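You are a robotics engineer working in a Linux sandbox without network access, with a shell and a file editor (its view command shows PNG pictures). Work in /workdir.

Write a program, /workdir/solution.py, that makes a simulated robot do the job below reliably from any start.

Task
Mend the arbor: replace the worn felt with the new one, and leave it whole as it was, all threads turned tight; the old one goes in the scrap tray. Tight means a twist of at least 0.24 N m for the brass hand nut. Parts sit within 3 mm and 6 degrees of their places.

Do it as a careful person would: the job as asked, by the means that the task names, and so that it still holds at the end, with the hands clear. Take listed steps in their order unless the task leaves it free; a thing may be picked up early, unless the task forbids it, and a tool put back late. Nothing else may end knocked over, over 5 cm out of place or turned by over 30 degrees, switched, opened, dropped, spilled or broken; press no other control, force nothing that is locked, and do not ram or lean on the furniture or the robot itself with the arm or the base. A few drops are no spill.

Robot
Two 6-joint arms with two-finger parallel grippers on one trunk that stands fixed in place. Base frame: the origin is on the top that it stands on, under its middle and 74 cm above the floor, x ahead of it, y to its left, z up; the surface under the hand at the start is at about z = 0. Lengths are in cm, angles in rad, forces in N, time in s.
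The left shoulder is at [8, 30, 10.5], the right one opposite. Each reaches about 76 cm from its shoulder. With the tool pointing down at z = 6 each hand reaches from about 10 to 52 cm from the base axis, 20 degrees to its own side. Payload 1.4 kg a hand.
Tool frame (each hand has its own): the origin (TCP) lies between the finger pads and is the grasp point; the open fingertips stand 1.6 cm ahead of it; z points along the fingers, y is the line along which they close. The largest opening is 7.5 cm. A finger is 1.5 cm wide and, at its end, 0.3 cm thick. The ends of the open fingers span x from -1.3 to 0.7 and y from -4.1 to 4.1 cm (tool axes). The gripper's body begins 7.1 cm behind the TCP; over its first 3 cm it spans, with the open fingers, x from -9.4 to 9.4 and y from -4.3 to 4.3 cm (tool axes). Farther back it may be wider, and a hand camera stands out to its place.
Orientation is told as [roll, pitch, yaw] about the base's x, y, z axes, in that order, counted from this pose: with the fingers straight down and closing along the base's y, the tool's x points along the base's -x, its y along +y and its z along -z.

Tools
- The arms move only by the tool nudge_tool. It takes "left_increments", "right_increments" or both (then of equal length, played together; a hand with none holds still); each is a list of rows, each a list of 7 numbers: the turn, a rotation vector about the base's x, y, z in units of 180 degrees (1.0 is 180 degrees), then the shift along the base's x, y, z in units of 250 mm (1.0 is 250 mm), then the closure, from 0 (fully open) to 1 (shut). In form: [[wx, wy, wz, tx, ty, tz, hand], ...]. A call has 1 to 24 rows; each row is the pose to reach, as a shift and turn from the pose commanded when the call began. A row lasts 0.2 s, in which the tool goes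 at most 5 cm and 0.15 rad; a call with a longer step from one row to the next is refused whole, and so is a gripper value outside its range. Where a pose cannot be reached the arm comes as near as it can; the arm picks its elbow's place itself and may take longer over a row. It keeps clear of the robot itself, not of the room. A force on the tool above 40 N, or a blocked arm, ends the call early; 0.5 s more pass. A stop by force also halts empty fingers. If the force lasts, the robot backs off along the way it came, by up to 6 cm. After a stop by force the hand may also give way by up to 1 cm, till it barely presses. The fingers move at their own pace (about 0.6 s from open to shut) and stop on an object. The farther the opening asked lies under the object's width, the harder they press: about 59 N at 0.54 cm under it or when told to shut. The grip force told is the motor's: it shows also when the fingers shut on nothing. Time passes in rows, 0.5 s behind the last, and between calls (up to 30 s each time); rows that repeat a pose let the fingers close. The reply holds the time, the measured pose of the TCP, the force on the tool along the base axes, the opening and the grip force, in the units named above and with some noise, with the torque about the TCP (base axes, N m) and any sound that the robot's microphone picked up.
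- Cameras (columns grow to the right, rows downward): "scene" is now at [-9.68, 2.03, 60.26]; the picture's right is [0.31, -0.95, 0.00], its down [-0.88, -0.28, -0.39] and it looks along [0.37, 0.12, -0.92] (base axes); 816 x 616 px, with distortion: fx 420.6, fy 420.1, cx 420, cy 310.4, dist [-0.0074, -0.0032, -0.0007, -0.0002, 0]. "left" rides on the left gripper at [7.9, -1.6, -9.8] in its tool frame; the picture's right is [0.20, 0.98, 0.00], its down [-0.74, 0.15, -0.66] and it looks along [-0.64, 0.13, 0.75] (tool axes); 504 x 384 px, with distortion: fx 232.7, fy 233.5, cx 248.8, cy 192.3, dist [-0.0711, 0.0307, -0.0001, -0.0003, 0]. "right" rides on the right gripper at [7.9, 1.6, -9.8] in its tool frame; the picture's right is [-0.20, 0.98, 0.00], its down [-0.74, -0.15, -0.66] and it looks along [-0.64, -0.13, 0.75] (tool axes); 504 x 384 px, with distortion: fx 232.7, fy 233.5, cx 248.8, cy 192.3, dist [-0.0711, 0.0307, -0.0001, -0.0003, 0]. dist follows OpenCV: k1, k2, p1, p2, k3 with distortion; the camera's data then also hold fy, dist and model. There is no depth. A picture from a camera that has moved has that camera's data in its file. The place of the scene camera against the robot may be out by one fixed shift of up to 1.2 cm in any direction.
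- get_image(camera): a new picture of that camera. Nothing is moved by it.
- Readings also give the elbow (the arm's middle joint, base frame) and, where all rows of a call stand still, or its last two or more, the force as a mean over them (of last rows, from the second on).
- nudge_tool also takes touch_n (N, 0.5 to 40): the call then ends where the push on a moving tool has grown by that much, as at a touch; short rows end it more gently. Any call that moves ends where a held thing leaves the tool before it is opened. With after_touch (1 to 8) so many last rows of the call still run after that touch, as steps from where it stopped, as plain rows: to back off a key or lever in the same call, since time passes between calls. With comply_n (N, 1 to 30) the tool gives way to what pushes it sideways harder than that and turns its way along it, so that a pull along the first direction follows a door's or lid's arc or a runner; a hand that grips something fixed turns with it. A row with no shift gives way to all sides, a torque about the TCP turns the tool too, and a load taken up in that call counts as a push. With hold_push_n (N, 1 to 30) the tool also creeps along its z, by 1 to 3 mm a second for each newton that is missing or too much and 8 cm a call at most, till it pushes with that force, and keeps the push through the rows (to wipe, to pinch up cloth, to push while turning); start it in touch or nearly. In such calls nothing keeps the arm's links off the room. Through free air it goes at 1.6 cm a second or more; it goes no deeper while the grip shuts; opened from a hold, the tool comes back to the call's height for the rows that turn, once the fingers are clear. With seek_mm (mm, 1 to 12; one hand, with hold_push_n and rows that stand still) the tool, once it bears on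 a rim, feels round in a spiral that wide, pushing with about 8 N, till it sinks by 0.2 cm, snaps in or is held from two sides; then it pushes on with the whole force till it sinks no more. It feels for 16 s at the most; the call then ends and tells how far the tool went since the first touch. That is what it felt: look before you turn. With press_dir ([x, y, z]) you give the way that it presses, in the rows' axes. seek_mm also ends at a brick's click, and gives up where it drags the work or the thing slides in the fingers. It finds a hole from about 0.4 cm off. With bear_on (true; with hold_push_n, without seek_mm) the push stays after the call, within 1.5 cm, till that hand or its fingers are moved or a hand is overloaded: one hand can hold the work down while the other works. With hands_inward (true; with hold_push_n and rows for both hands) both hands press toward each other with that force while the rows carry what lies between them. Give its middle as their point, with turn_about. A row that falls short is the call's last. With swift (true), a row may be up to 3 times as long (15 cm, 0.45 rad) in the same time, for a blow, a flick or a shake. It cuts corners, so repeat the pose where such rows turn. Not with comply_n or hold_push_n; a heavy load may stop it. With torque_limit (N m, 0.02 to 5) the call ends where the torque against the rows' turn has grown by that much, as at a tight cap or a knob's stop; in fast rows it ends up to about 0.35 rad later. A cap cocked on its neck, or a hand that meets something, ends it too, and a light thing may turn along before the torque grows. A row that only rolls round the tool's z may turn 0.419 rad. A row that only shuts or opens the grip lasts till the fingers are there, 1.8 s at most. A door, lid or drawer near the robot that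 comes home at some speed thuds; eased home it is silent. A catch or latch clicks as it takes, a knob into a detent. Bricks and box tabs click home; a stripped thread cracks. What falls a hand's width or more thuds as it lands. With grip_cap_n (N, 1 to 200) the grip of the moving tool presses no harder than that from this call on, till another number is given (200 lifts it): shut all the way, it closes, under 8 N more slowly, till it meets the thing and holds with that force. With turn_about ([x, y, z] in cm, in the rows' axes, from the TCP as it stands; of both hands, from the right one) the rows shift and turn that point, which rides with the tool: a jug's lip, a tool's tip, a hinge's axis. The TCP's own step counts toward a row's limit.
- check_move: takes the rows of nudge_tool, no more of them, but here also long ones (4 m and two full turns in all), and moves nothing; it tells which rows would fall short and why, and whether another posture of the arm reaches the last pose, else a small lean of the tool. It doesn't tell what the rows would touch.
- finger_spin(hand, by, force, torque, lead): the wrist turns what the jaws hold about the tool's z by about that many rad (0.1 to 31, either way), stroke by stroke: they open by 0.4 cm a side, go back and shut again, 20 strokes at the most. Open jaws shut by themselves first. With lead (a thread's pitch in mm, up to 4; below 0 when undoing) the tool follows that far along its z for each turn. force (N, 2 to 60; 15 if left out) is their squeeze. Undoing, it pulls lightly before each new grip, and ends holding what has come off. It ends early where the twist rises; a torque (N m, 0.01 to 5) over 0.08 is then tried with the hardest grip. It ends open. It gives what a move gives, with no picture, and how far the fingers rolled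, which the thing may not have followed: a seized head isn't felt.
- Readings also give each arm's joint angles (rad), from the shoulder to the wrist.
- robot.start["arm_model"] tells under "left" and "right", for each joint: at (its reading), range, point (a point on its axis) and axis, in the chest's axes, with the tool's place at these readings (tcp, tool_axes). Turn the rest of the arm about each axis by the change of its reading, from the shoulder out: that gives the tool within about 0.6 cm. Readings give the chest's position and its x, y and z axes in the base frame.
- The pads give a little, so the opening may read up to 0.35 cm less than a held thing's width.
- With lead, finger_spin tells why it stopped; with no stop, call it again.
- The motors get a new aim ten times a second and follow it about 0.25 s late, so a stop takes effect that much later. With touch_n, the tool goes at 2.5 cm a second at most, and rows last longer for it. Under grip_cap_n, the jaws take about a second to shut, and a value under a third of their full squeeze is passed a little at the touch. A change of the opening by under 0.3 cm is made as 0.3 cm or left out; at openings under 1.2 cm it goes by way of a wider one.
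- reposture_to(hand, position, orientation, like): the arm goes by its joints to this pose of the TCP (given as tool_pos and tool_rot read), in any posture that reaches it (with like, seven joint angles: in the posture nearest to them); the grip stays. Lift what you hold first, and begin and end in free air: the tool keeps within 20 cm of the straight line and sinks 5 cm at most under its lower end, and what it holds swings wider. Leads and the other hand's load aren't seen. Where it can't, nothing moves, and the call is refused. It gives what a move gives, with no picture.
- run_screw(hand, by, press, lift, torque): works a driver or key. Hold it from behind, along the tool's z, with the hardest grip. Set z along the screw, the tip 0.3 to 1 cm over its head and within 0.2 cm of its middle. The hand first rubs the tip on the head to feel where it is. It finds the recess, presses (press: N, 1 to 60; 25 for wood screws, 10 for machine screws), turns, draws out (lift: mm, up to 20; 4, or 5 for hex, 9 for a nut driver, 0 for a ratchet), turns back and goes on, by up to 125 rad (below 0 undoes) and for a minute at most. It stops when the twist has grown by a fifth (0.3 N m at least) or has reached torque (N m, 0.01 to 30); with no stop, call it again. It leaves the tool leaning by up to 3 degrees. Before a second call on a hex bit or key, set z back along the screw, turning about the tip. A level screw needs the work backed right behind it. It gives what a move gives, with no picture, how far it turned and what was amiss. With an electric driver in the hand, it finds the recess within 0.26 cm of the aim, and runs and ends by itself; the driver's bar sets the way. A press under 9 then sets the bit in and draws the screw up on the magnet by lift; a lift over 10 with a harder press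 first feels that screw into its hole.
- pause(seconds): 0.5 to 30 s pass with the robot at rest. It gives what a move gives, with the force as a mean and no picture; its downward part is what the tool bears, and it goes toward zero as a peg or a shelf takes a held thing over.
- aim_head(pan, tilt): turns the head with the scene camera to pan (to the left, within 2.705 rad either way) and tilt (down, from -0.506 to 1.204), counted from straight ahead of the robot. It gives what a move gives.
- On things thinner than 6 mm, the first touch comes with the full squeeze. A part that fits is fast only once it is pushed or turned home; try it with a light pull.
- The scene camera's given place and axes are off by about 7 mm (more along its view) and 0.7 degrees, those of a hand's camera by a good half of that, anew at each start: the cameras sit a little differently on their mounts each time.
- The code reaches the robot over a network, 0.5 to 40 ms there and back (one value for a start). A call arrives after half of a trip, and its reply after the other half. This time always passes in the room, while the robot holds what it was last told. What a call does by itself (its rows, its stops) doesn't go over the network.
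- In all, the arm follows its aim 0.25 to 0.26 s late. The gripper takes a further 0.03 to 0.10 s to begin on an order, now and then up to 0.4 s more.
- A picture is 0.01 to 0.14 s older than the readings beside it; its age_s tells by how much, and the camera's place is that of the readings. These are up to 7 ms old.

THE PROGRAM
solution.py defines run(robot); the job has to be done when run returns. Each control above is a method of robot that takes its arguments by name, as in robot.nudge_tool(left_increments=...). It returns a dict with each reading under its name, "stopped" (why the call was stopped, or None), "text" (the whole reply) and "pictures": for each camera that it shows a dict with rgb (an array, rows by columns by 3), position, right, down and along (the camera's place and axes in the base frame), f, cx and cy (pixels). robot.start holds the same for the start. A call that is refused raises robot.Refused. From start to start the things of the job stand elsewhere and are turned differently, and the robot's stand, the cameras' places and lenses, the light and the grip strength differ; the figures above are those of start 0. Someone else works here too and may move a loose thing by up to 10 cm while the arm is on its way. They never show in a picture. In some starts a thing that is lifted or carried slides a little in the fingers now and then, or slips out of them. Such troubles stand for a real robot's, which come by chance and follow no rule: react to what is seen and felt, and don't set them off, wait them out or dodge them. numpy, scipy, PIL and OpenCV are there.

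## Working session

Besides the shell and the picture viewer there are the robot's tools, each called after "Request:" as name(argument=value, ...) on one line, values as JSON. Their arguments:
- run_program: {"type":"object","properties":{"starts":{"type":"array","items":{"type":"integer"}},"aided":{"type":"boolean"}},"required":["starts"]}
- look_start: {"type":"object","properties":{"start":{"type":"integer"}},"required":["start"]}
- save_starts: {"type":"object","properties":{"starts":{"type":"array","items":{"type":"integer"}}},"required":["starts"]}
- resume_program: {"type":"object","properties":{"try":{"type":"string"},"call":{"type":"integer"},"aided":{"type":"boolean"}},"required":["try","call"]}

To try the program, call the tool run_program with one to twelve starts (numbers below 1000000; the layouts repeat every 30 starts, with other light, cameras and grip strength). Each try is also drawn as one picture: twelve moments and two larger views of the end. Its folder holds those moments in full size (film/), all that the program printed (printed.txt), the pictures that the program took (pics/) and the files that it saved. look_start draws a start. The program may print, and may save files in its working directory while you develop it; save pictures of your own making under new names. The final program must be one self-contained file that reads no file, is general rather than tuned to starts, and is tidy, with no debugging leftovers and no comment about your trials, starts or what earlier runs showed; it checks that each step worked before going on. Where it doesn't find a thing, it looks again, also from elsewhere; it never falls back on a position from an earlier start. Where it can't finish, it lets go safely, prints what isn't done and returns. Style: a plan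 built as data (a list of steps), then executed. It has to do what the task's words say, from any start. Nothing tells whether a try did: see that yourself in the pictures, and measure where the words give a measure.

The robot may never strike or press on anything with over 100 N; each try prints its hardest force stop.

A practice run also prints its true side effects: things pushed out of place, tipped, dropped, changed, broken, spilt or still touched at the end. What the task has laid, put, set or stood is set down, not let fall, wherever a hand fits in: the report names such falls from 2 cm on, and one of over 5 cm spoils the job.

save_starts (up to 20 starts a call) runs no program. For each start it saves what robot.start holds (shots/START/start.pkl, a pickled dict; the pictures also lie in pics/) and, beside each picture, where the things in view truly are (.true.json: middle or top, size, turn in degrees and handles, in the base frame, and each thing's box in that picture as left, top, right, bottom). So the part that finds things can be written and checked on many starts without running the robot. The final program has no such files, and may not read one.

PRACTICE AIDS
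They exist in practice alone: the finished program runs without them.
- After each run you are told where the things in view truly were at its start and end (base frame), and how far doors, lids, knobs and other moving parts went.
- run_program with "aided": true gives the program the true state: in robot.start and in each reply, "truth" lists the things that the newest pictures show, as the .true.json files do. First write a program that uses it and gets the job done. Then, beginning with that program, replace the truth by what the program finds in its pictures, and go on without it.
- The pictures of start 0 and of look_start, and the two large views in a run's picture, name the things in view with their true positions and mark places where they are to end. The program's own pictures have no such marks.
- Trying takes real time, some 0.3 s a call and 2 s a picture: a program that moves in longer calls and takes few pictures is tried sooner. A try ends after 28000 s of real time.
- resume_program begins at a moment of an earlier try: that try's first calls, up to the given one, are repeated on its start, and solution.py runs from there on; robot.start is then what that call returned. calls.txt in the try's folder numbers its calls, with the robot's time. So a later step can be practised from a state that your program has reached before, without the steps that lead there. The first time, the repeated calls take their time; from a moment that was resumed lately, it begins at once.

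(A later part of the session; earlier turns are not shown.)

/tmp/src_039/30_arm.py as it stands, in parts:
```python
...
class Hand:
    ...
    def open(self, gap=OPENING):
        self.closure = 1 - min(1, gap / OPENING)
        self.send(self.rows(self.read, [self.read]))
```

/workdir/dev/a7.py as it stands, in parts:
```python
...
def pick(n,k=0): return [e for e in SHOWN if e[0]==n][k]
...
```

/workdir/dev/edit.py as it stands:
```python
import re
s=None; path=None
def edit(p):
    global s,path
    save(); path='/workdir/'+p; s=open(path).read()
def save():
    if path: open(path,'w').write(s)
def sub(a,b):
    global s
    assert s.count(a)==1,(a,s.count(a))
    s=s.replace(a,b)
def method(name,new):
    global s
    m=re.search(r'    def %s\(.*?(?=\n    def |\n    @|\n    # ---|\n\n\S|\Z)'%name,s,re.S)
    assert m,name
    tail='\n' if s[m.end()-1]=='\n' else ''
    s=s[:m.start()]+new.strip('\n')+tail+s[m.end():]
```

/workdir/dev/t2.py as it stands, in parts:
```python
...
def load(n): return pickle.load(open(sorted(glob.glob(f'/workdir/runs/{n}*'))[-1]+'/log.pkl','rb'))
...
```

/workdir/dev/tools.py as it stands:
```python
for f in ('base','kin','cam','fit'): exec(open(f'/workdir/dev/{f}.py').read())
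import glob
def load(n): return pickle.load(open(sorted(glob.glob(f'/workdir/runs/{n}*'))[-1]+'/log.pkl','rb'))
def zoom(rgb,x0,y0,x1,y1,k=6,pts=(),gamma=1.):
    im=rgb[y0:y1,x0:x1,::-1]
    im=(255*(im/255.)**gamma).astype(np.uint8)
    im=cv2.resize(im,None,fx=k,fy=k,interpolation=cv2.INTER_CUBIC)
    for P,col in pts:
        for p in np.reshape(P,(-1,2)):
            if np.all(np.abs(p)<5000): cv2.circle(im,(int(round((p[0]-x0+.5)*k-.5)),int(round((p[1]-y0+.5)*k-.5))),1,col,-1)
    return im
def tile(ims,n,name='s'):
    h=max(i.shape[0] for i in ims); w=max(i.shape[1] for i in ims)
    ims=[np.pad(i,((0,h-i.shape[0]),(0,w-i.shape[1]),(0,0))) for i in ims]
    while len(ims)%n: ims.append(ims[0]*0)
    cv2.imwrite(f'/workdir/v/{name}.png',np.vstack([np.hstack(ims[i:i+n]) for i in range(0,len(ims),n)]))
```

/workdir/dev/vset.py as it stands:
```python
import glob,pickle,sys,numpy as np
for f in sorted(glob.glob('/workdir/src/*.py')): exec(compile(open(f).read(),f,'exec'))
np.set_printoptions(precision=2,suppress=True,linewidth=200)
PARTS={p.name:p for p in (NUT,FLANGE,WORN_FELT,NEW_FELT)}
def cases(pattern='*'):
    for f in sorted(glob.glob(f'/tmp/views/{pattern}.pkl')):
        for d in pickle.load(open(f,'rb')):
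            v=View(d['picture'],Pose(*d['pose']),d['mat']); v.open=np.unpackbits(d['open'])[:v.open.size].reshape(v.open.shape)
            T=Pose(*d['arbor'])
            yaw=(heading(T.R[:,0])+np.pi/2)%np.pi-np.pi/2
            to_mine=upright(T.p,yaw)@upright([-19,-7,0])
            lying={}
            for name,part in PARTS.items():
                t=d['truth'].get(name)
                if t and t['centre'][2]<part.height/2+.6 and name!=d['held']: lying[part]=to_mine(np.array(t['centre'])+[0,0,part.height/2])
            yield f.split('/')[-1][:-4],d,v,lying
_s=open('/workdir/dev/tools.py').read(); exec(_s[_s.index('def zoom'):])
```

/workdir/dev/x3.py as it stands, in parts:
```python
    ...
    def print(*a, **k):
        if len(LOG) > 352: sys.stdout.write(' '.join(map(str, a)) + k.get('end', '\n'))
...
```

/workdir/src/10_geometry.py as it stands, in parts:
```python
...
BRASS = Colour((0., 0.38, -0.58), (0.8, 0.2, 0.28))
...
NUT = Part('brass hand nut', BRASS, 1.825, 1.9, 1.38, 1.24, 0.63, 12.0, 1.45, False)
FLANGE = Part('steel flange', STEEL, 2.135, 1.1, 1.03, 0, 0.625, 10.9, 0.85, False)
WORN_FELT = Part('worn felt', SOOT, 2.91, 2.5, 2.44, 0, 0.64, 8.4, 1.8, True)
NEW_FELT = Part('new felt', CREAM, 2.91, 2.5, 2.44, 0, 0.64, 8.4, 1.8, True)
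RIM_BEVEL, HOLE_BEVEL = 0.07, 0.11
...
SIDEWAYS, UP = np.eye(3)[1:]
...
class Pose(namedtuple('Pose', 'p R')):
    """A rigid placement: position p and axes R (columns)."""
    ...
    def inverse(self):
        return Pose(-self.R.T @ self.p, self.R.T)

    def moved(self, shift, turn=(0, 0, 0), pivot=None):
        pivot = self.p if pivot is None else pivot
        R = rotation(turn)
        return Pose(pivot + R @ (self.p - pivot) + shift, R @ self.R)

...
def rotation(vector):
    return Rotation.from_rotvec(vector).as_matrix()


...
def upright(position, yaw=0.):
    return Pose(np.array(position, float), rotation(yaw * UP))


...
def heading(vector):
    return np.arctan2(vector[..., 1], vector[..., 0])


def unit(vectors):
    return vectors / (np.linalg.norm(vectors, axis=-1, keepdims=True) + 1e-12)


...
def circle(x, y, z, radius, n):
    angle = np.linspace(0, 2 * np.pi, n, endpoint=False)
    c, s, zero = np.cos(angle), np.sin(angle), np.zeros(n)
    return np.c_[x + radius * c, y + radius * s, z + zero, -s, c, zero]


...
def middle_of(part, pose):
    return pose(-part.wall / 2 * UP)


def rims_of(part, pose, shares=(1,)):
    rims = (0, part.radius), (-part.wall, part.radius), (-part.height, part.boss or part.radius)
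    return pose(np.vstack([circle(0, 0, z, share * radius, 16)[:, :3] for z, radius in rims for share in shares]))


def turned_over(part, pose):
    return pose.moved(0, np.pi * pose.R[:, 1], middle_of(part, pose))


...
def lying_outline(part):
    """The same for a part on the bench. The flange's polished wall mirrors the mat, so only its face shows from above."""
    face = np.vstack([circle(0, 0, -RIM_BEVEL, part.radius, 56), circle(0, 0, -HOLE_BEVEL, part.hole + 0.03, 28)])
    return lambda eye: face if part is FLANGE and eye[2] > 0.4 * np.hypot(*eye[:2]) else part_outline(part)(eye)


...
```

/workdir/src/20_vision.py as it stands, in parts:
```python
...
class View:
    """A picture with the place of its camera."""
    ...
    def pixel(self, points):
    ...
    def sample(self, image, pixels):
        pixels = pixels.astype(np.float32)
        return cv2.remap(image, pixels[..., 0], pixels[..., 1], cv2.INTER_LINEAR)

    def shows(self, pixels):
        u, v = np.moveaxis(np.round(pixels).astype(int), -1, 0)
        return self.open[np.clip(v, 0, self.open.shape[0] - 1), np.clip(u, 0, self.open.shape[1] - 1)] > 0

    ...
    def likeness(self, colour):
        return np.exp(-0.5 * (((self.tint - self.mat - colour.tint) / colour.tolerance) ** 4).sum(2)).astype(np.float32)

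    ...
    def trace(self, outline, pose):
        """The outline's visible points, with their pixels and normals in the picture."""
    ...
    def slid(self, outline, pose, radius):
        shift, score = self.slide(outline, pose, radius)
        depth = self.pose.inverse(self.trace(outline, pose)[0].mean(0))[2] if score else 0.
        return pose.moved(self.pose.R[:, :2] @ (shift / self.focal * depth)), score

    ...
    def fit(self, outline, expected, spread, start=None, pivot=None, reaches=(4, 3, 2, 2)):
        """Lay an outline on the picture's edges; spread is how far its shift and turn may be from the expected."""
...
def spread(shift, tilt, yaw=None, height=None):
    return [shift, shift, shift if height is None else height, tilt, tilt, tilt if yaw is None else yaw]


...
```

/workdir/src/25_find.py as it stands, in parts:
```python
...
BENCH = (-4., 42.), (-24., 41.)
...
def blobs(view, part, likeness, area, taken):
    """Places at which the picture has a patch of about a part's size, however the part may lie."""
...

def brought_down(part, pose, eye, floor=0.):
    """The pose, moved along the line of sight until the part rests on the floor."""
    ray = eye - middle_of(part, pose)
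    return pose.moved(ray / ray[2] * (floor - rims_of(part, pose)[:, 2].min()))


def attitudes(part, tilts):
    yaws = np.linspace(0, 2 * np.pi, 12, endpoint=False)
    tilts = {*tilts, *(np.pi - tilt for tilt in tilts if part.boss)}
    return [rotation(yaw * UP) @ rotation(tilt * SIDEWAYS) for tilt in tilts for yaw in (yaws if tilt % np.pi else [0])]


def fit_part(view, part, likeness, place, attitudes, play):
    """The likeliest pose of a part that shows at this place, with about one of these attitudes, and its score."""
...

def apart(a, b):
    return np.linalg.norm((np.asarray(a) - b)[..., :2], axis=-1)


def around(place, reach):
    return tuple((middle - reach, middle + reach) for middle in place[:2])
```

View /workdir/v/a.png

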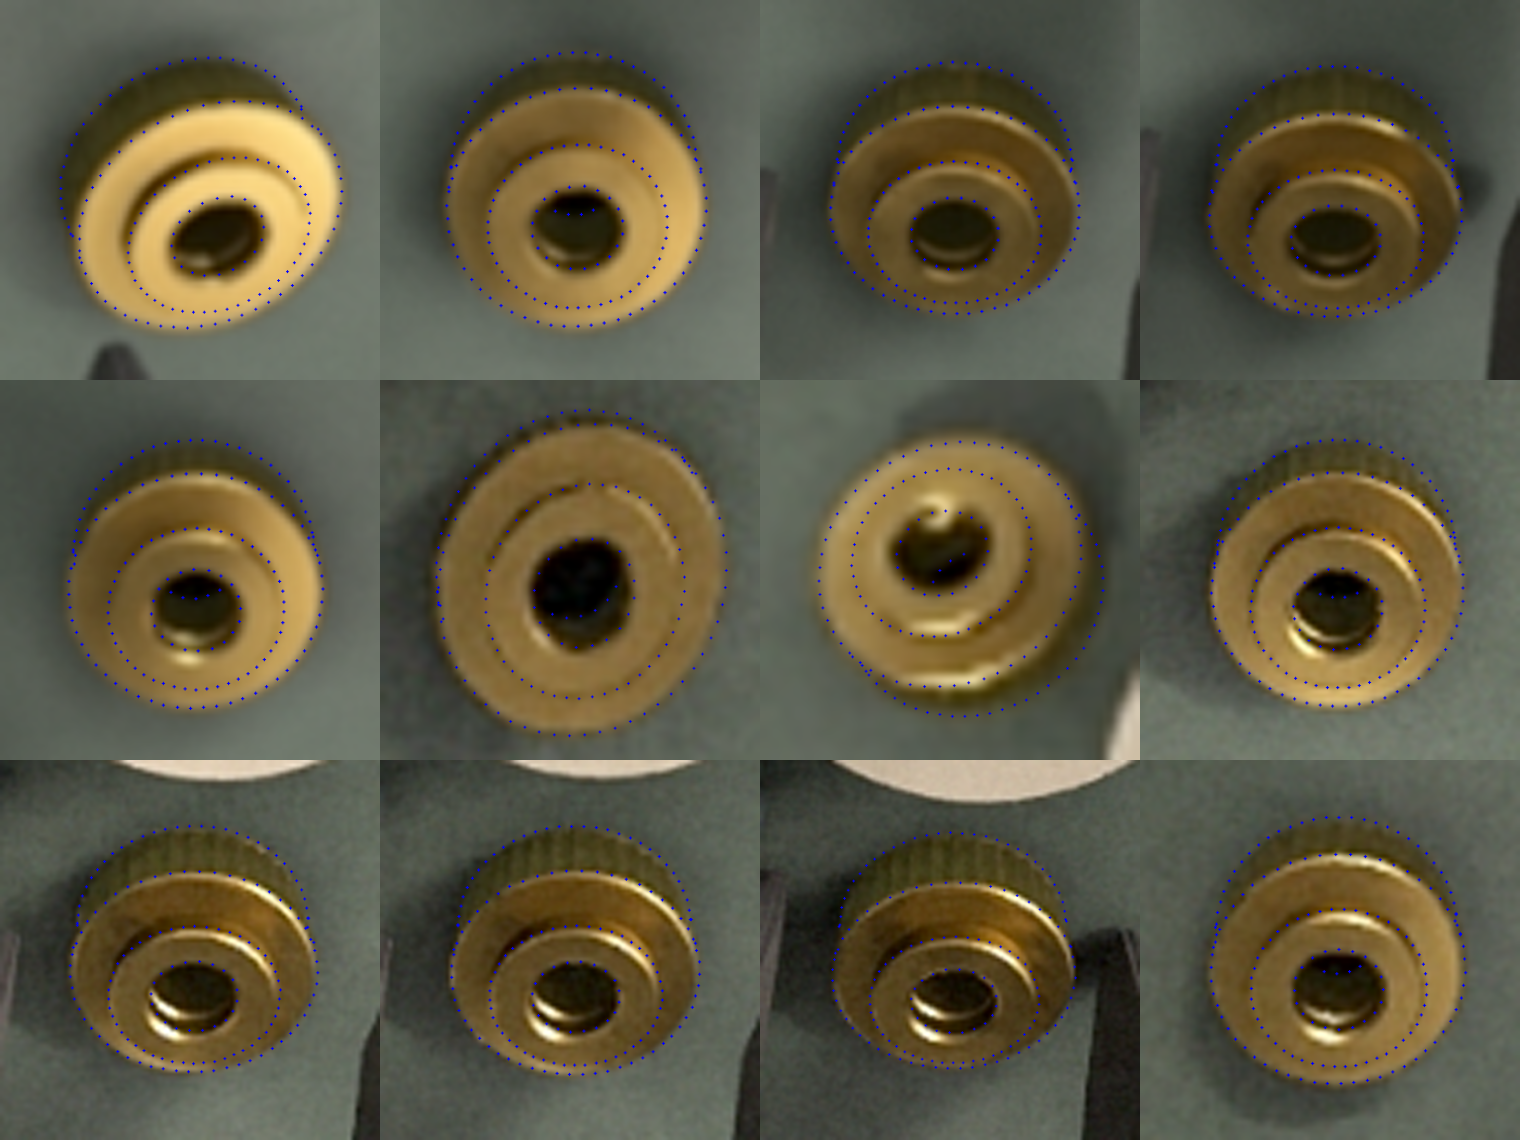

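```bash
cd /workdir; cat > /tmp/c4.py <<'E'
exec(open('/workdir/dev/vset.py').read())
R={0:[],1:[]}; ims=[]
for run_,d,v,lying in cases('03*'):
    t=d['truth'].get(NUT.name)
    if not t or d['held']==NUT.name or t['centre'][2]>2 or NUT not in lying: continue
    c=lying[NUT]
    if v.shows(v.pixel(upright(c)(circle(0,0,0,NUT.radius+.3,16)[:,:3]))).mean()<.7: continue
    L=v.likeness(BRASS)
    for b in blobs(v,NUT,L,around(c,3),[])[:1]:
        out=[fit_part(v,NUT,L,b,[a],.01)[0] for a in attitudes(NUT,[0])]
        f=out[1][0]
        rim=circle(0,0,RIM_BEVEL-NUT.height,NUT.boss,48)
        g=v.fit(lambda e:rim,f.pose,spread(.05,.003),reaches=(2,2))
        dist=np.linalg.norm(b-v.pose.p)
        R[int(t['tilt']>170)].append((g.support,out[0][0].support,f.support,rims_of(NUT,out[0][0].pose)[:,2].min(),rims_of(NUT,f.pose)[:,2].min(),dist,d['cam']=='left'))
        if t['tilt']<170 and g.support>.2 and d['cam']=='left':
            px=v.pixel(middle_of(NUT,f.pose)[None])[0].astype(int); r=int(1.5*v.focal[0]*1.9/dist)
            box=(max(0,px[0]-r),max(0,px[1]-r),px[0]+r,px[1]+r)
            ims.append(cv2.resize(zoom(v.rgb,*box,max(4,int(200/r)),[(v.trace(lying_outline(NUT),f.pose)[1],(255,0,0))],.8),(250,250),interpolation=cv2.INTER_AREA)); print(run_,d['n'],np.array(R[0][-1]))
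print(np.array(R[1])); A=np.array(R[0])
for cam in (1,0): print(cam,(A[:,6]==cam).sum()); print(np.percentile(A[A[:,6]==cam],[0,2,10,50,90,98,100],axis=0))
if ims: tile(ims[:12],4,'a')
E
python3 /tmp/c4.py | sed 's/np.float64//g'
```

```text
036_start11 102 [ 0.42  0.99  0.7   0.04  0.26 36.01  1.  ]
036_start11 104 [ 0.6   0.98  0.77  0.08  0.3  33.46  1.  ]
036_start11 119 [ 0.42  0.98  0.69  0.04  0.26 36.12  1.  ]
036_start11 121 [ 0.62  0.91  0.68  0.06  0.27 32.42  1.  ]
036_start11 123 [ 0.67  0.91  0.7   0.07  0.24 32.01  1.  ]
036_start11 129 [ 0.44  0.99  0.56  0.7   0.47 23.88  1.  ]
036_start11 159 [ 0.58  0.99  0.73  0.06  0.36 34.46  1.  ]
036_start11 180 [ 0.45  0.97  0.51 -0.06 -0.04 35.    1.  ]
036_start11 182 [ 0.6   0.99  0.72 -0.05  0.06 35.13  1.  ]
036_start11 184 [ 0.62  0.99  0.79  0.05  0.19 34.63  1.  ]
036_start11 188 [ 0.5   0.97  0.69  0.04  0.29 35.19  1.  ]
036_start11 193 [ 0.33  0.94  0.28  0.55  0.1  18.08  1.  ]
036_start11 199 [ 0.29  0.97  0.21  0.59 -0.37 14.19  1.  ]
036_start15 200 [ 0.21  0.89  0.57 -0.25  0.17 13.5   1.  ]
036_start16 105 [ 0.42  0.91  0.37  0.25 -0.08 18.3   1.  ]
036_start16 108 [ 0.33  0.95  0.59 -0.    0.14 33.89  1.  ]
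036_start17 111 [ 0.44  0.97  0.67 -0.13  0.24 25.14  1.  ]
036_start17 112 [ 0.44  0.96  0.67 -0.15  0.23 24.61  1.  ]
036_start17 117 [ 0.46  0.95  0.7  -0.1   0.27 24.76  1.  ]
036_start18 100 [ 0.58  0.97  0.7  -0.01  0.16 36.83  1.  ]
036_start18 102 [ 0.69  0.95  0.75 -0.06  0.17 34.23  1.  ]
036_start18 104 [ 0.65  0.95  0.72  0.03  0.26 34.    1.  ]
036_start18 106 [ 0.75  0.98  0.77  0.05  0.26 34.14  1.  ]
036_start18 123 [ 0.56  0.91  0.67 -0.04  0.2  36.55  1.  ]
036_start18 125 [ 0.65  0.9   0.7  -0.07  0.04 33.41  1.  ]
036_start18 127 [ 0.62  0.94  0.68  0.02  0.24 32.85  1.  ]
036_start18 129 [ 0.67  0.85  0.68  0.    0.21 32.86  1.  ]
036_start18 168 [ 0.54  0.97  0.72 -0.    0.23 34.85  1.  ]
036_start18 199 [ 0.62  0.96  0.69 -0.12  0.02 35.38  1.  ]
036_start18 203 [ 0.54  0.93  0.68 -0.04  0.13 35.92  1.  ]
036_start18 214 [ 0.38  0.95  0.24  0.51  0.09 16.39  1.  ]
036_start5 107 [ 0.48  0.85  0.31 -0.43 -0.27 18.85  1.  ]
036_start6 109 [ 0.44  0.91  0.67  0.03  0.41 23.74  1.  ]
036_start6 110 [ 0.4   0.92  0.67  0.05  0.41 23.75  1.  ]
036_start6 141 [ 0.23  0.97  0.62 -0.28  0.17 18.24  1.  ]
036_start6 143 [ 0.23  0.98  0.6  -0.26  0.18 18.2   1.  ]
036_start6 145 [ 0.35  0.94  0.6  -0.22  0.21 16.76  1.  ]
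036_start6 179 [ 0.48  0.97  0.61  0.1   0.41 23.58  1.  ]
037_start17 140 [ 0.44  0.97  0.57 -0.3  -0.09 35.67  1.  ]
037_start17 144 [ 0.21  0.95  0.58 -0.35  0.04 23.27  1.  ]
037_start17 166 [ 0.48  0.95  0.56 -0.29 -0.09 35.58  1.  ]
037_start17 170 [ 0.27  0.98  0.64 -0.34  0.07 23.78  1.  ]
037_start17 172 [ 0.29  0.98  0.63 -0.33  0.07 23.78  1.  ]
037_start20 196 [ 0.65  0.96  0.73 -0.05  0.14 31.78  1.  ]
039_start17 112 [ 0.62  0.97  0.76 -0.1   0.23 27.18  1.  ]
039_start17 177 [ 0.6   0.93  0.73 -0.03  0.28 27.16  1.  ]
039_start17 204 [ 0.29  0.89  0.42 -0.12 -0.   14.24  1.  ]
039_start19 111 [ 0.38  0.96  0.59 -0.24  0.1  22.83  1.  ]
039_start19 200 [ 0.21  0.89  0.6  -0.31  0.07 18.91  1.  ]
039_start24 96 [ 0.4   0.86  0.34 -0.24 -0.14 18.8   1.  ]
039_start24 142 [ 0.29  0.88  0.51 -0.29  0.04 22.47  1.  ]
039_start24 144 [ 0.4   0.84  0.61 -0.07  0.32 20.46  1.  ]
039_start24 150 [ 0.31  0.9   0.55 -0.24  0.13 22.43  1.  ]
039_start26 101 [ 0.46  0.87  0.34  0.02 -0.11 19.    1.  ]
039_start26 147 [ 0.5   0.99  0.7  -0.13  0.21 28.16  1.  ]
039_start26 149 [ 0.54  0.99  0.71 -0.09  0.26 27.21  1.  ]
039_start26 151 [ 0.56  0.99  0.73 -0.09  0.23 27.03  1.  ]
039_start26 157 [ 0.48  0.99  0.7  -0.15  0.19 28.07  1.  ]
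039_start26 201 [ 0.33  0.95  0.24  0.13  0.01 15.89  1.  ]
039_start26 205 [ 0.29  0.93  0.42  0.15  0.31 14.67  1.  ]
039_start3 105 [ 0.44  0.83  0.34 -0.31 -0.16 18.58  1.  ]
039_start3 160 [ 0.56  0.99  0.74 -0.15  0.19 25.06  1.  ]
039_start3 162 [ 0.6   0.97  0.71 -0.11  0.21 23.18  1.  ]
039_start3 164 [ 0.58  0.98  0.72 -0.05  0.25 22.46  1.  ]
039_start8 95 [ 0.42  0.88  0.34 -0.26  0.02 18.26  1.  ]
039_start8 187 [ 0.46  0.88  0.36 -0.27 -0.11 18.51  1.  ]
[[ 0.54  0.74  0.52 -0.75 -0.35 20.58  1.  ]
 [ 0.77  0.79  0.73 -0.75 -0.32 18.51  1.  ]
 [ 0.6   0.82  0.81 -0.66 -0.23 15.19  1.  ]
 [ 0.48  0.9   0.8  -0.71 -0.26 14.3   1.  ]
 [ 0.6   0.78  0.69 -0.7  -0.23 18.84  1.  ]
 [ 0.69  0.56  0.71 -0.58 -0.59 25.52  1.  ]
 [ 0.56  0.68  0.59 -0.04 -0.04 65.78  0.  ]
 [ 0.77  0.81  0.8  -0.89 -0.47 17.8   1.  ]
 [ 0.71  0.84  0.88 -0.72 -0.28 14.07  1.  ]
 [ 0.85  0.84  0.92 -0.7  -0.26 14.32  1.  ]
 [ 0.65  0.86  0.8  -0.7  -0.23 12.67  1.  ]
 [ 0.71  0.72  0.73 -0.87 -0.42 18.14  1.  ]
 [ 0.62  0.43  0.66 -0.21 -0.87 17.33  1.  ]]
1 172
[[ 0.    0.68  0.21 -0.54 -0.37 12.56  1.  ]
 [ 0.    0.74  0.26 -0.47 -0.2  13.5   1.  ]
 [ 0.    0.83  0.44 -0.35 -0.05 14.27  1.  ]
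 [ 0.1   0.91  0.58 -0.13  0.18 18.49  1.  ]
 [ 0.58  0.98  0.7   0.1   0.41 33.85  1.  ]
 [ 0.66  0.99  0.76  0.62  0.58 35.97  1.  ]
 [ 0.75  0.99  0.79  0.7   1.03 36.83  1.  ]]
0 13
[[ 0.52  0.73  0.31 -0.18 -0.04 65.61  0.  ]
 [ 0.52  0.73  0.31 -0.18 -0.04 65.61  0.  ]
 [ 0.52  0.74  0.32 -0.17 -0.04 65.62  0.  ]
 [ 0.56  0.75  0.48 -0.15 -0.03 65.69  0.  ]
 [ 0.69  0.82  0.52 -0.15 -0.02 67.21  0.  ]
 [ 0.69  0.83  0.52 -0.15 -0.02 67.21  0.  ]
 [ 0.69  0.83  0.52 -0.15 -0.02 67.21  0.  ]]
```

```bash
cd /workdir; cat > /tmp/c5.py <<'E'
exec(open('/workdir/dev/vset.py').read())
rows=pickle.load(open('/tmp/r1.pkl','rb'))+pickle.load(open('/tmp/r2.pkl','rb'))
sel=[]
for r in rows:
    if r['right']: continue
    for att,(s_,c,n,tilt,low,mid) in r['res'].items():
        if n>=40 and s_+c>(1.25 if att=='odd' else 1.15) and s_>.58 and -1<low<1.8: sel.append((s_+c,att,r))
sel.sort(key=lambda x:-x[0]); seen=set(); pick={}
import collections; cnt=collections.Counter()
for sc,att,r in sel:
    key=(r['run'],r['part'],tuple((r['b']/3).round()))
    if key in seen: continue
    seen.add(key); pick.setdefault((r['run'],r['n']),[]).append((sc,att,r))
print(len(sel),len(seen)); ims=[]
for run_,d,v,lying in cases('03*'):
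    for sc,att,r in pick.get((run_,d['n']),[]):
        part=PARTS[r['part']]; L=v.likeness(part.colour)
        f,c=max(fit_part(v,part,L,r['b'],attitudes(part,[.25,.6,np.pi/2] if att=='odd' else [0]),.15 if att=='odd' else .01),key=lambda x:x[0].support+x[1])
        px=v.pixel(middle_of(part,f.pose)[None])[0].astype(int); k=int(2*v.focal[0]*part.radius/np.linalg.norm(r['b']-v.pose.p))
        box=(max(0,px[0]-k),max(0,px[1]-k),px[0]+k,px[1]+k)
        vv=v.rgb.copy(); vv[v.open==0]=vv[v.open==0]//2+np.array([60,0,60],np.uint8)
        im=cv2.resize(zoom(vv,*box,max(3,int(150/k)),[(v.trace(lying_outline(part),f.pose)[1],(0,0,255))],.8),(220,220),interpolation=cv2.INTER_AREA)
        cv2.putText(im,'%s %s %.2f %.2f n%d'%(part.name[:5],att,f.support,c,f.count),(2,12),0,.42,(0,255,255)); cv2.putText(im,'%s #%d z%.1f'%(run_[:3]+run_[9:],d['n'],rims_of(part,f.pose)[:,2].min()),(2,214),0,.42,(0,255,255))
        ims.append((sc,im))
ims.sort(key=lambda x:-x[0]); tile([i for _,i in ims[:35]],7,'a')
E
python3 /tmp/c5.py
```

```text
128 79
```

View /workdir/v/a.png

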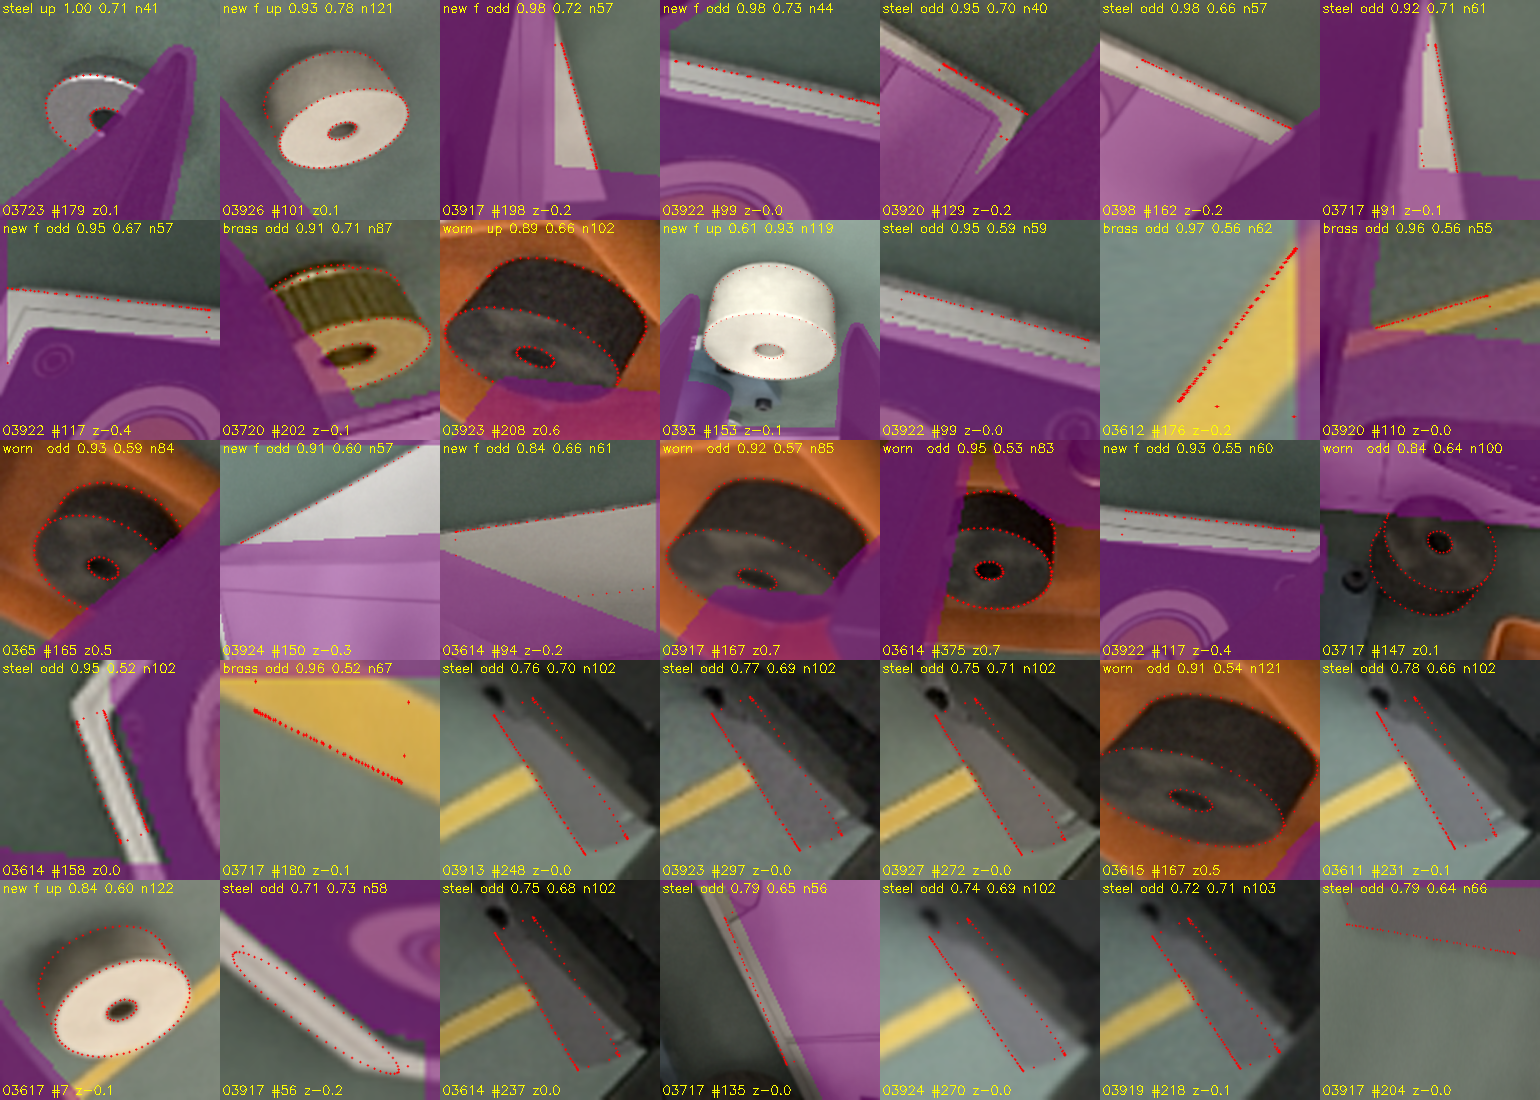

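```bash
cd /workdir; python3 - <<'E'
exec(open('dev/edit.py').read())
edit('src/25_find.py')
i=s.index('def brought_down'); j=s.index('def apart')
s=s[:i]+'''def brought_down(part, pose, eye):
    """The pose, moved along the line of sight until the part rests on the mat."""
    ray = eye - middle_of(part, pose)
    return pose.moved(-ray / ray[2] * rims_of(part, pose)[:, 2].min())


def attitudes(part, tilts):
    """Axes for a part that is tilted so far, any way round and, if that shows, either way up."""
    yaws = np.linspace(0, 2 * np.pi, 12, endpoint=False)
    tilts = {*tilts, *(np.pi - tilt for tilt in tilts if part.boss)}
    return [rotation(yaw * UP) @ rotation(tilt * SIDEWAYS) for tilt in tilts for yaw in (yaws if tilt % np.pi else [0])]


def part_fits(view, part, likeness, place, tilted):
    """The ways in which a part that shows at this place may lie, each with its score."""
    outline, eye = lying_outline(part), view.pose.p
    reach = int(np.clip(0.3 * view.focal[0] * part.radius / np.linalg.norm(place - eye), 5, 12))
    axes = attitudes(part, (0.25, 0.6, np.pi / 2) if tilted else (0,))
    starts = [view.slid(outline, brought_down(part, Pose(place + part.wall / 2 * R[:, 2], R), eye), reach) for R in axes]
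    starts.sort(key=lambda start: -start[1] - view.filling(likeness, rims_of(part, start[0])))
    for start in (brought_down(part, start, eye) for start, _ in starts[:8]):
        fit = view.fit(outline, start, spread(0.7, 0.15 if tilted else 0.01, height=0.3), None, middle_of(part, start), (5, 4, 3, 2, 2))
        rims, facing = rims_of(part, fit.pose), unit(fit.pose.inverse(eye))[2]
        filling, sunk = view.filling(likeness, rims), max(0, -rims[:, 2].min())
        plain = fit.support > 0.68 and fit.count >= 70 and abs(facing) > 0.3 if tilted else fit.support > 0.55 and fit.count >= 40
        if plain and fit.support + filling > 1.05:
            score = fit.support + filling - 0.25 * max(0, sunk - 0.25) + 0.1 * (part.boss > 0 > facing) - 0.1 * tilted
            yield score, fit._replace(pose=brought_down(part, fit.pose, eye) if sunk else fit.pose)


def find_part(view, part, area, taken=(), thorough=True):
    """The pose of a loose part in this area of the bench, or None; if not thorough, only of one that lies flat."""
    likeness, found = view.likeness(part.colour), []
    for place in blobs(view, part, likeness, area, taken):
        fits = list(part_fits(view, part, likeness, place, False))
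        if thorough and all(fit.support < 0.8 for _, fit in fits + found):
            fits += part_fits(view, part, likeness, place, True)
        found += fits
    if not found:
        return None
    pose = max(found, key=lambda scored: scored[0])[1].pose
    return pose if part.boss or pose.R[2, 2] > 0 else turned_over(part, pose)


'''+s[j:]
save()
E
cat > /tmp/b2.py <<'E'
exec(open('/workdir/dev/vset.py').read())
import collections,time
S=collections.Counter(); k=0; T=[]
for run_,d,v,lying in cases(sys.argv[1]):
    k+=1; odd=any(5<t['tilt'] and t['name'] in PARTS and t['name']!=d['held'] for t in d['truth'].values())
    if d['cam']=='left' and k%int(sys.argv[2]) and not odd: continue
    for part in PARTS.values():
        t0=time.time(); f=find_part(v,part,BENCH); T.append(time.time()-t0); top=lying.get(part); t=d['truth'].get(part.name)
        A=Pose(*d['arbor']); to_mine=upright(A.p,(heading(A.R[:,0])+np.pi/2)%np.pi-np.pi/2)@upright([-19,-7,0])
        c=to_mine(t['centre']) if t and t['centre'][2]<5 and part.name!=d['held'] else None
        vis=c is not None and v.shows(v.pixel(upright(c)(circle(0,0,0,part.radius+.3,16)[:,:3]))).mean()>.9
        tilt=f and np.degrees(np.arccos(np.clip(f.R[2,2],-1,1)))
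        if f is None:
            if vis: print('miss',run_,d['n'],d['cam'],part.name,c,t['tilt']); S['miss']+=1
            else: S['none']+=1
        elif c is not None and apart(middle_of(part,f),c)<1.5:
            tt=t['tilt'] if part.boss else min(t['tilt'],180-t['tilt'])
            if abs(tt-tilt)>6: print('TILT',run_,d['n'],d['cam'],part.name,round(tilt),t['tilt']); S['tilt']+=1
            else: S['hit']+=1; S['odd']+=t['tilt']>5
        elif part.name in d['loose'] and apart(f.p,d['loose'][part.name])<1.5: S['hit?']+=1
        else: print('FALSE',run_,d['n'],d['cam'],part.name,f.p,round(tilt),c,d['held']); S['false']+=1
print(S,np.percentile(T,[50,90,100]))
E
python3 /tmp/b2.py '03[79]*' 4 > /tmp/o1 2>&1 & python3 /tmp/b2.py '036*' 3 > /tmp/o2 2>&1; wait; cat /tmp/o1 /tmp/o2
```

```text
Traceback (most recent call last):
  File "/tmp/b2.py", line 5, in <module>
    k+=1; odd=any(5<t['tilt'] and t['name'] in PARTS and t['name']!=d['held'] for t in d['truth'].values())
              ~~~^^^^^^^^^^^^^^^^^^^^^^^^^^^^^^^^^^^^^^^^^^^^^^^^^^^^^^^^^^^^^^^^^^^^^^^^^^^^^^^^^^^^^^^^^^
  File "/tmp/b2.py", line 5, in <genexpr>
    k+=1; odd=any(5<t['tilt'] and t['name'] in PARTS and t['name']!=d['held'] for t in d['truth'].values())
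                    ~^^^^^^^^
KeyError: 'tilt'
Traceback (most recent call last):
  File "/tmp/b2.py", line 5, in <module>
    k+=1; odd=any(5<t['tilt'] and t['name'] in PARTS and t['name']!=d['held'] for t in d['truth'].values())
              ~~~^^^^^^^^^^^^^^^^^^^^^^^^^^^^^^^^^^^^^^^^^^^^^^^^^^^^^^^^^^^^^^^^^^^^^^^^^^^^^^^^^^^^^^^^^^
  File "/tmp/b2.py", line 5, in <genexpr>
    k+=1; odd=any(5<t['tilt'] and t['name'] in PARTS and t['name']!=d['held'] for t in d['truth'].values())
                    ~^^^^^^^^
KeyError: 'tilt'
```

```bash
cd /workdir; sed -i "s/odd=any(5<t\['tilt'\] and/odd=any(5<t.get('tilt',0) and/" /tmp/b2.py; python3 /tmp/b2.py '03[79]*' 4 > /tmp/o1 2>&1 & python3 /tmp/b2.py '036*' 3 > /tmp/o2 2>&1; wait; cat /tmp/o1 /tmp/o2
```

```text
TILT 037_start17 108 left brass hand nut 180 0
miss 037_start17 133 left worn felt [24.64 -0.7   1.9 ] 13
miss 037_start17 135 left worn felt [24.64 -0.7   1.9 ] 13
miss 037_start17 136 scene new felt [22.87 29.69  1.3 ] 0
miss 037_start17 161 left worn felt [24.64 -0.7   1.9 ] 13
miss 037_start17 162 scene new felt [22.87 29.69  1.3 ] 0
miss 037_start17 185 left worn felt [24.64 -0.7   1.9 ] 13
miss 037_start20 148 left steel flange [ 0.51 13.5   0.6 ] 0
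TILT 039_start17 210 left brass hand nut 0 180
TILT 039_start19 172 left brass hand nut 180 0
miss 039_start20 162 left worn felt [ 15.   -10.53   1.7 ] 0
Counter({'none': 935, 'hit': 270, 'odd': 24, 'miss': 8, 'tilt': 3}) [0.23 0.74 1.53]
miss 036_start2 118 scene steel flange [28.88 -1.36  0.6 ] 0
miss 036_start2 170 scene steel flange [28.88 -1.36  0.6 ] 0
miss 036_start2 179 scene steel flange [28.88 -1.36  0.6 ] 0
miss 036_start2 188 scene steel flange [28.88 -1.36  0.6 ] 0
miss 036_start2 197 scene steel flange [28.88 -1.36  0.6 ] 0
miss 036_start2 206 scene steel flange [28.88 -1.36  0.6 ] 0
TILT 036_start6 175 left brass hand nut 180 0
Counter({'none': 881, 'hit': 192, 'miss': 6, 'tilt': 1, 'odd': 0}) [0.15 0.74 1.28]
```

```bash
cd /workdir; cat > /tmp/c6.py <<'E'
exec(open('/workdir/dev/vset.py').read())
want=[a.split(':') for a in sys.argv[1:]]; ims=[]
names={'n':NUT,'f':FLANGE,'w':WORN_FELT,'c':NEW_FELT}
for r in dict.fromkeys(w[0] for w in want):
  for run_,d,v,lying in cases(r):
    for rr,n,p in want:
      if rr==r and int(n)==d['n']:
        part=names[p]; L=v.likeness(part.colour); t=d['truth'][part.name]
        A=Pose(*d['arbor']); c=(upright(A.p,(heading(A.R[:,0])+np.pi/2)%np.pi-np.pi/2)@upright([-19,-7,0]))(t['centre'])
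        B=blobs(v,part,L,around(c,3),[]); print(r,n,part.name,c,t['tilt'],'blobs',B,'all',blobs(v,part,L,BENCH,[]).round().tolist())
        F=[]; _f=View.fit
        def ff(self,*a,**k): x=_f(self,*a,**k); F.append(x); return x
        View.fit=ff
        for b in B[:1]:
            for tilted in (False,True):
                F.clear(); sc=[round(s_,2) for s_,_ in part_fits(v,part,L,b,tilted)]
                print('   ',tilted,sc,[(round(f.support,2),f.count,round(v.filling(L,rims_of(part,f.pose)),2),round(np.degrees(np.arccos(np.clip(f.pose.R[2,2],-1,1)))),float(rims_of(part,f.pose)[:,2].min().round(2))) for f in sorted(F,key=lambda f:-f.support)[:3]])
        View.fit=_f
        f=find_part(v,part,around(c,3)) or (F and max(F,key=lambda f:f.support).pose)
        px=v.pixel(c[None])[0].astype(int); k=int(2.2*v.focal[0]*part.radius/np.linalg.norm(c-v.pose.p))
        vv=v.rgb.copy(); vv[v.open==0]=vv[v.open==0]//2+np.array([60,0,60],np.uint8)
        im=cv2.resize(zoom(vv,max(0,px[0]-k),max(0,px[1]-k),px[0]+k,px[1]+k,max(3,int(150/k)),[(v.trace(lying_outline(part),f)[1],(0,0,255))] if f else [],.8),(300,300),interpolation=cv2.INTER_AREA)
        cv2.putText(im,'%s #%s'%(r,n),(2,12),0,.45,(0,255,255)); ims.append(im)
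tile(ims,5,'a')
E
python3 /tmp/c6.py 037_start17:108:n 037_start17:133:w 037_start17:135:w 037_start17:136:c 037_start17:161:w 037_start20:148:f 039_start19:172:n 039_start20:162:w 036_start2:118:f 036_start6:175:n | sed 's/np.float64//g'
```

```text
037_start17 108 brass hand nut [14.2  17.37  1.  ] 0 blobs [[14.7  18.22  0.95]] all [[14.0, 18.0, 1.0], [15.0, 35.0, 1.0]]
    False [] [(0.97, 35, 0.69, 0, -0.04), (0.3, 70, 0.37, 180, -0.04)]
    True [] [(0.83, 41, 0.66, 177, 0.26), (0.65, 26, 0.61, 93, 0.01), (0.53, 40, 0.52, 29, 0.08)]
037_start17 133 worn felt [24.64 -0.7   1.9 ] 13 blobs [[23.74 -1.25  1.25]] all [[2.0, -1.0, 1.0], [1.0, 3.0, 1.0], [4.0, 1.0, 1.0], [24.0, -2.0, 1.0]]
    False [] [(0.32, 117, 0.24, 0, -0.27)]
    True [] [(0.79, 118, 0.14, 12, 0.2), (0.78, 118, 0.13, 12, 0.19), (0.77, 118, 0.14, 12, 0.2)]
037_start17 135 worn felt [24.64 -0.7   1.9 ] 13 blobs [[21.99 -2.3   1.25]] all [[3.0, -1.0, 1.0], [1.0, 3.0, 1.0], [4.0, 2.0, 1.0], [2.0, -3.0, 1.0]]
    False [] [(0.17, 99, 0.16, 0, 0.1)]
    True [] [(0.38, 90, 0.16, 90, 0.15), (0.28, 100, 0.13, 92, -0.1), (0.26, 98, 0.16, 14, 0.2)]
037_start17 136 new felt [22.87 29.69  1.3 ] 0 blobs [[21.97 29.84  1.25]] all [[22.0, 30.0, 1.0], [42.0, 23.0, 1.0]]
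    False [] [(0.3, 122, 0.23, 0, 0.01)]
    True [] [(0.46, 122, 0.21, 34, -0.02), (0.43, 122, 0.22, 33, 0.0), (0.39, 122, 0.31, 102, -0.11)]
037_start17 161 worn felt [24.64 -0.7   1.9 ] 13 blobs [[23.74 -1.6   1.25]] all [[3.0, -1.0, 1.0], [3.0, 2.0, 1.0], [1.0, 3.0, 1.0], [24.0, -2.0, 1.0]]
    False [] [(0.29, 117, 0.12, 0, -0.23)]
    True [] [(0.82, 118, 0.13, 12, 0.15), (0.78, 118, 0.14, 12, 0.16), (0.78, 118, 0.14, 12, 0.15)]
037_start20 148 steel flange [ 0.51 13.5   0.6 ] 0 blobs [[-0.04 12.95  0.55]] all [[5.0, 22.0, 1.0], [0.0, 1.0, 1.0], [28.0, -10.0, 1.0], [3.0, -2.0, 1.0]]
    False [] [(0.81, 84, 0.12, 0, -0.24)]
    True [] [(0.82, 84, 0.12, 1, -0.07), (0.82, 84, 0.12, 1, -0.05), (0.82, 84, 0.12, 1, -0.14)]
039_start19 172 brass hand nut [19.95 26.6   1.  ] 0 blobs [[19.75 27.8   0.95]] all [[20.0, 28.0, 1.0], [13.0, 35.0, 1.0]]
    False [] [(0.95, 37, 0.68, 0, 0.01), (0.3, 53, 0.58, 180, 0.06)]
    True [] [(0.92, 36, 0.67, 3, 0.14), (0.84, 44, 0.66, 177, 0.31), (0.57, 47, 0.59, 89, -0.04)]
039_start20 162 worn felt [ 15.   -10.53   1.7 ] 0 blobs [[ 15.15 -13.53   1.25]
 [ 15.15 -10.73   1.25]
 [ 12.   -13.53   1.25]
 [ 12.   -10.73   1.25]] all [[15.0, -14.0, 1.0], [4.0, 0.0, 1.0], [3.0, -2.0, 1.0], [1.0, 2.0, 1.0]]
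    False [1.36] [(0.88, 115, 0.49, 0, 0.69)]
    True [1.27, 1.25, 1.25, 1.26, 1.23, 1.24] [(0.89, 115, 0.48, 1, 0.82), (0.88, 115, 0.48, 1, 0.82), (0.87, 113, 0.48, 1, 0.78)]
036_start2 118 steel flange [28.88 -1.36  0.6 ] 0 blobs [[29.38 -1.21  0.55]
 [31.83  0.89  0.55]
 [29.73 -4.36  0.55]] all [[4.0, 37.0, 1.0], [3.0, 21.0, 1.0], [-0.0, 3.0, 1.0], [29.0, -6.0, 1.0]]
    False [] [(0.46, 84, 0.28, 0, 0.01)]
    True [] [(0.51, 84, 0.35, 85, -0.05), (0.51, 84, 0.27, 95, -0.01), (0.51, 84, 0.2, 30, 0.1)]
036_start6 175 brass hand nut [17.41 19.43  1.  ] 0 blobs [[16.86 19.93  0.95]] all [[18.0, 20.0, 1.0]]
    False [] [(0.95, 38, 0.71, 0, 0.19), (0.28, 64, 0.36, 180, -0.11)]
    True [] [(0.97, 38, 0.68, 2, 0.23), (0.89, 37, 0.7, 176, 0.38), (0.86, 36, 0.7, 177, 0.45)]
```

View /workdir/v/a.png

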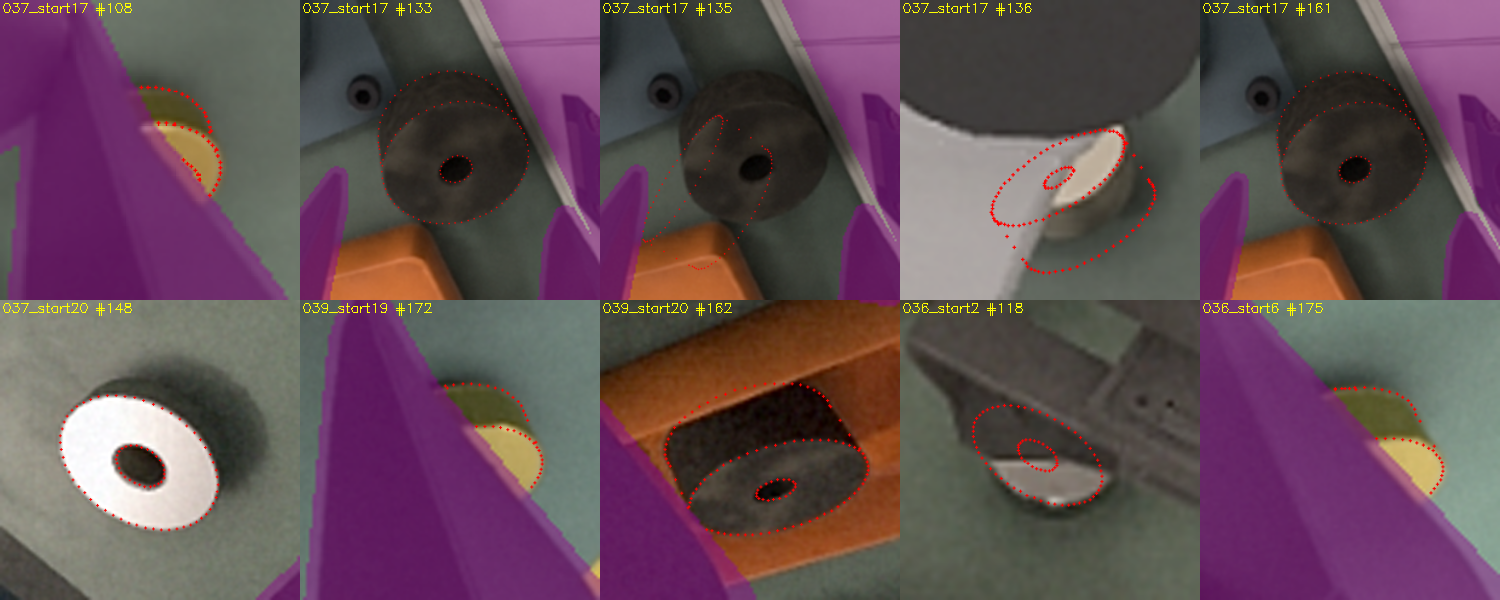

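```bash
cd /workdir; cat > /tmp/c7.py <<'E'
exec(open('/workdir/dev/vset.py').read())
T={p:[] for p in PARTS.values()}
for run_,d,v,lying in cases('03*'):
    for part,top in lying.items():
        P=upright(top)(circle(0,0,0,(part.radius+part.hole)/2,16)[:,:3]); px=v.pixel(P)
        if v.shows(px).mean()>.9 and d['cam']=='left': T[part].append(np.median(v.sample(v.tint,px[:,None])[:,0],0)-v.mat)
    if run_=='037_start17' and d['n'] in (133,135,161):
        px=v.pixel(upright([24.7,-.8,3.1])(circle(0,0,0,1.8,16)[:,:3])); print(np.median(v.sample(v.tint,px[:,None])[:,0],0)-v.mat,v.mat)
for p,t in T.items(): print(p.name,p.colour,len(t)); print(np.percentile(t,[0,1,5,50,95,99,100],axis=0).T)
E
python3 /tmp/c7.py
```

```text
[-1.22  0.23 -0.02] [ 4.61 -0.11 -0.13]
[-1.35  0.23 -0.03] [ 4.61 -0.11 -0.13]
[-1.23  0.23 -0.02] [ 4.61 -0.11 -0.13]
brass hand nut Colour(tint=(0.0, 0.38, -0.58), tolerance=(0.8, 0.2, 0.28)) 195
[[-0.87 -0.84 -0.64 -0.16  0.48  0.51  0.53]
 [ 0.14  0.18  0.31  0.36  0.38  0.39  0.39]
 [-0.7  -0.69 -0.66 -0.59 -0.49 -0.3  -0.22]]
steel flange Colour(tint=(0.25, 0.17, 0.125), tolerance=(1.0, 0.09, 0.09)) 176
[[-0.8  -0.64 -0.52  0.09  0.89  1.21  1.27]
 [ 0.04  0.08  0.13  0.17  0.19  0.19  0.19]
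 [ 0.03  0.03  0.07  0.11  0.13  0.15  0.16]]
worn felt Colour(tint=(-0.7, 0.2, 0.0), tolerance=(0.5, 0.14, 0.15)) 276
[[-0.9  -0.89 -0.81 -0.64 -0.42 -0.32 -0.3 ]
 [ 0.2   0.2   0.2   0.22  0.23  0.24  0.25]
 [-0.02 -0.02 -0.01  0.01  0.03  0.03  0.03]]
new felt Colour(tint=(0.8, 0.21, -0.01), tolerance=(0.5, 0.1, 0.11)) 344
[[ 0.24  0.28  0.46  0.79  0.95  0.99  1.01]
 [ 0.16  0.16  0.18  0.2   0.22  0.22  0.22]
 [-0.03 -0.03 -0.02 -0.01  0.02  0.09  0.09]]
```

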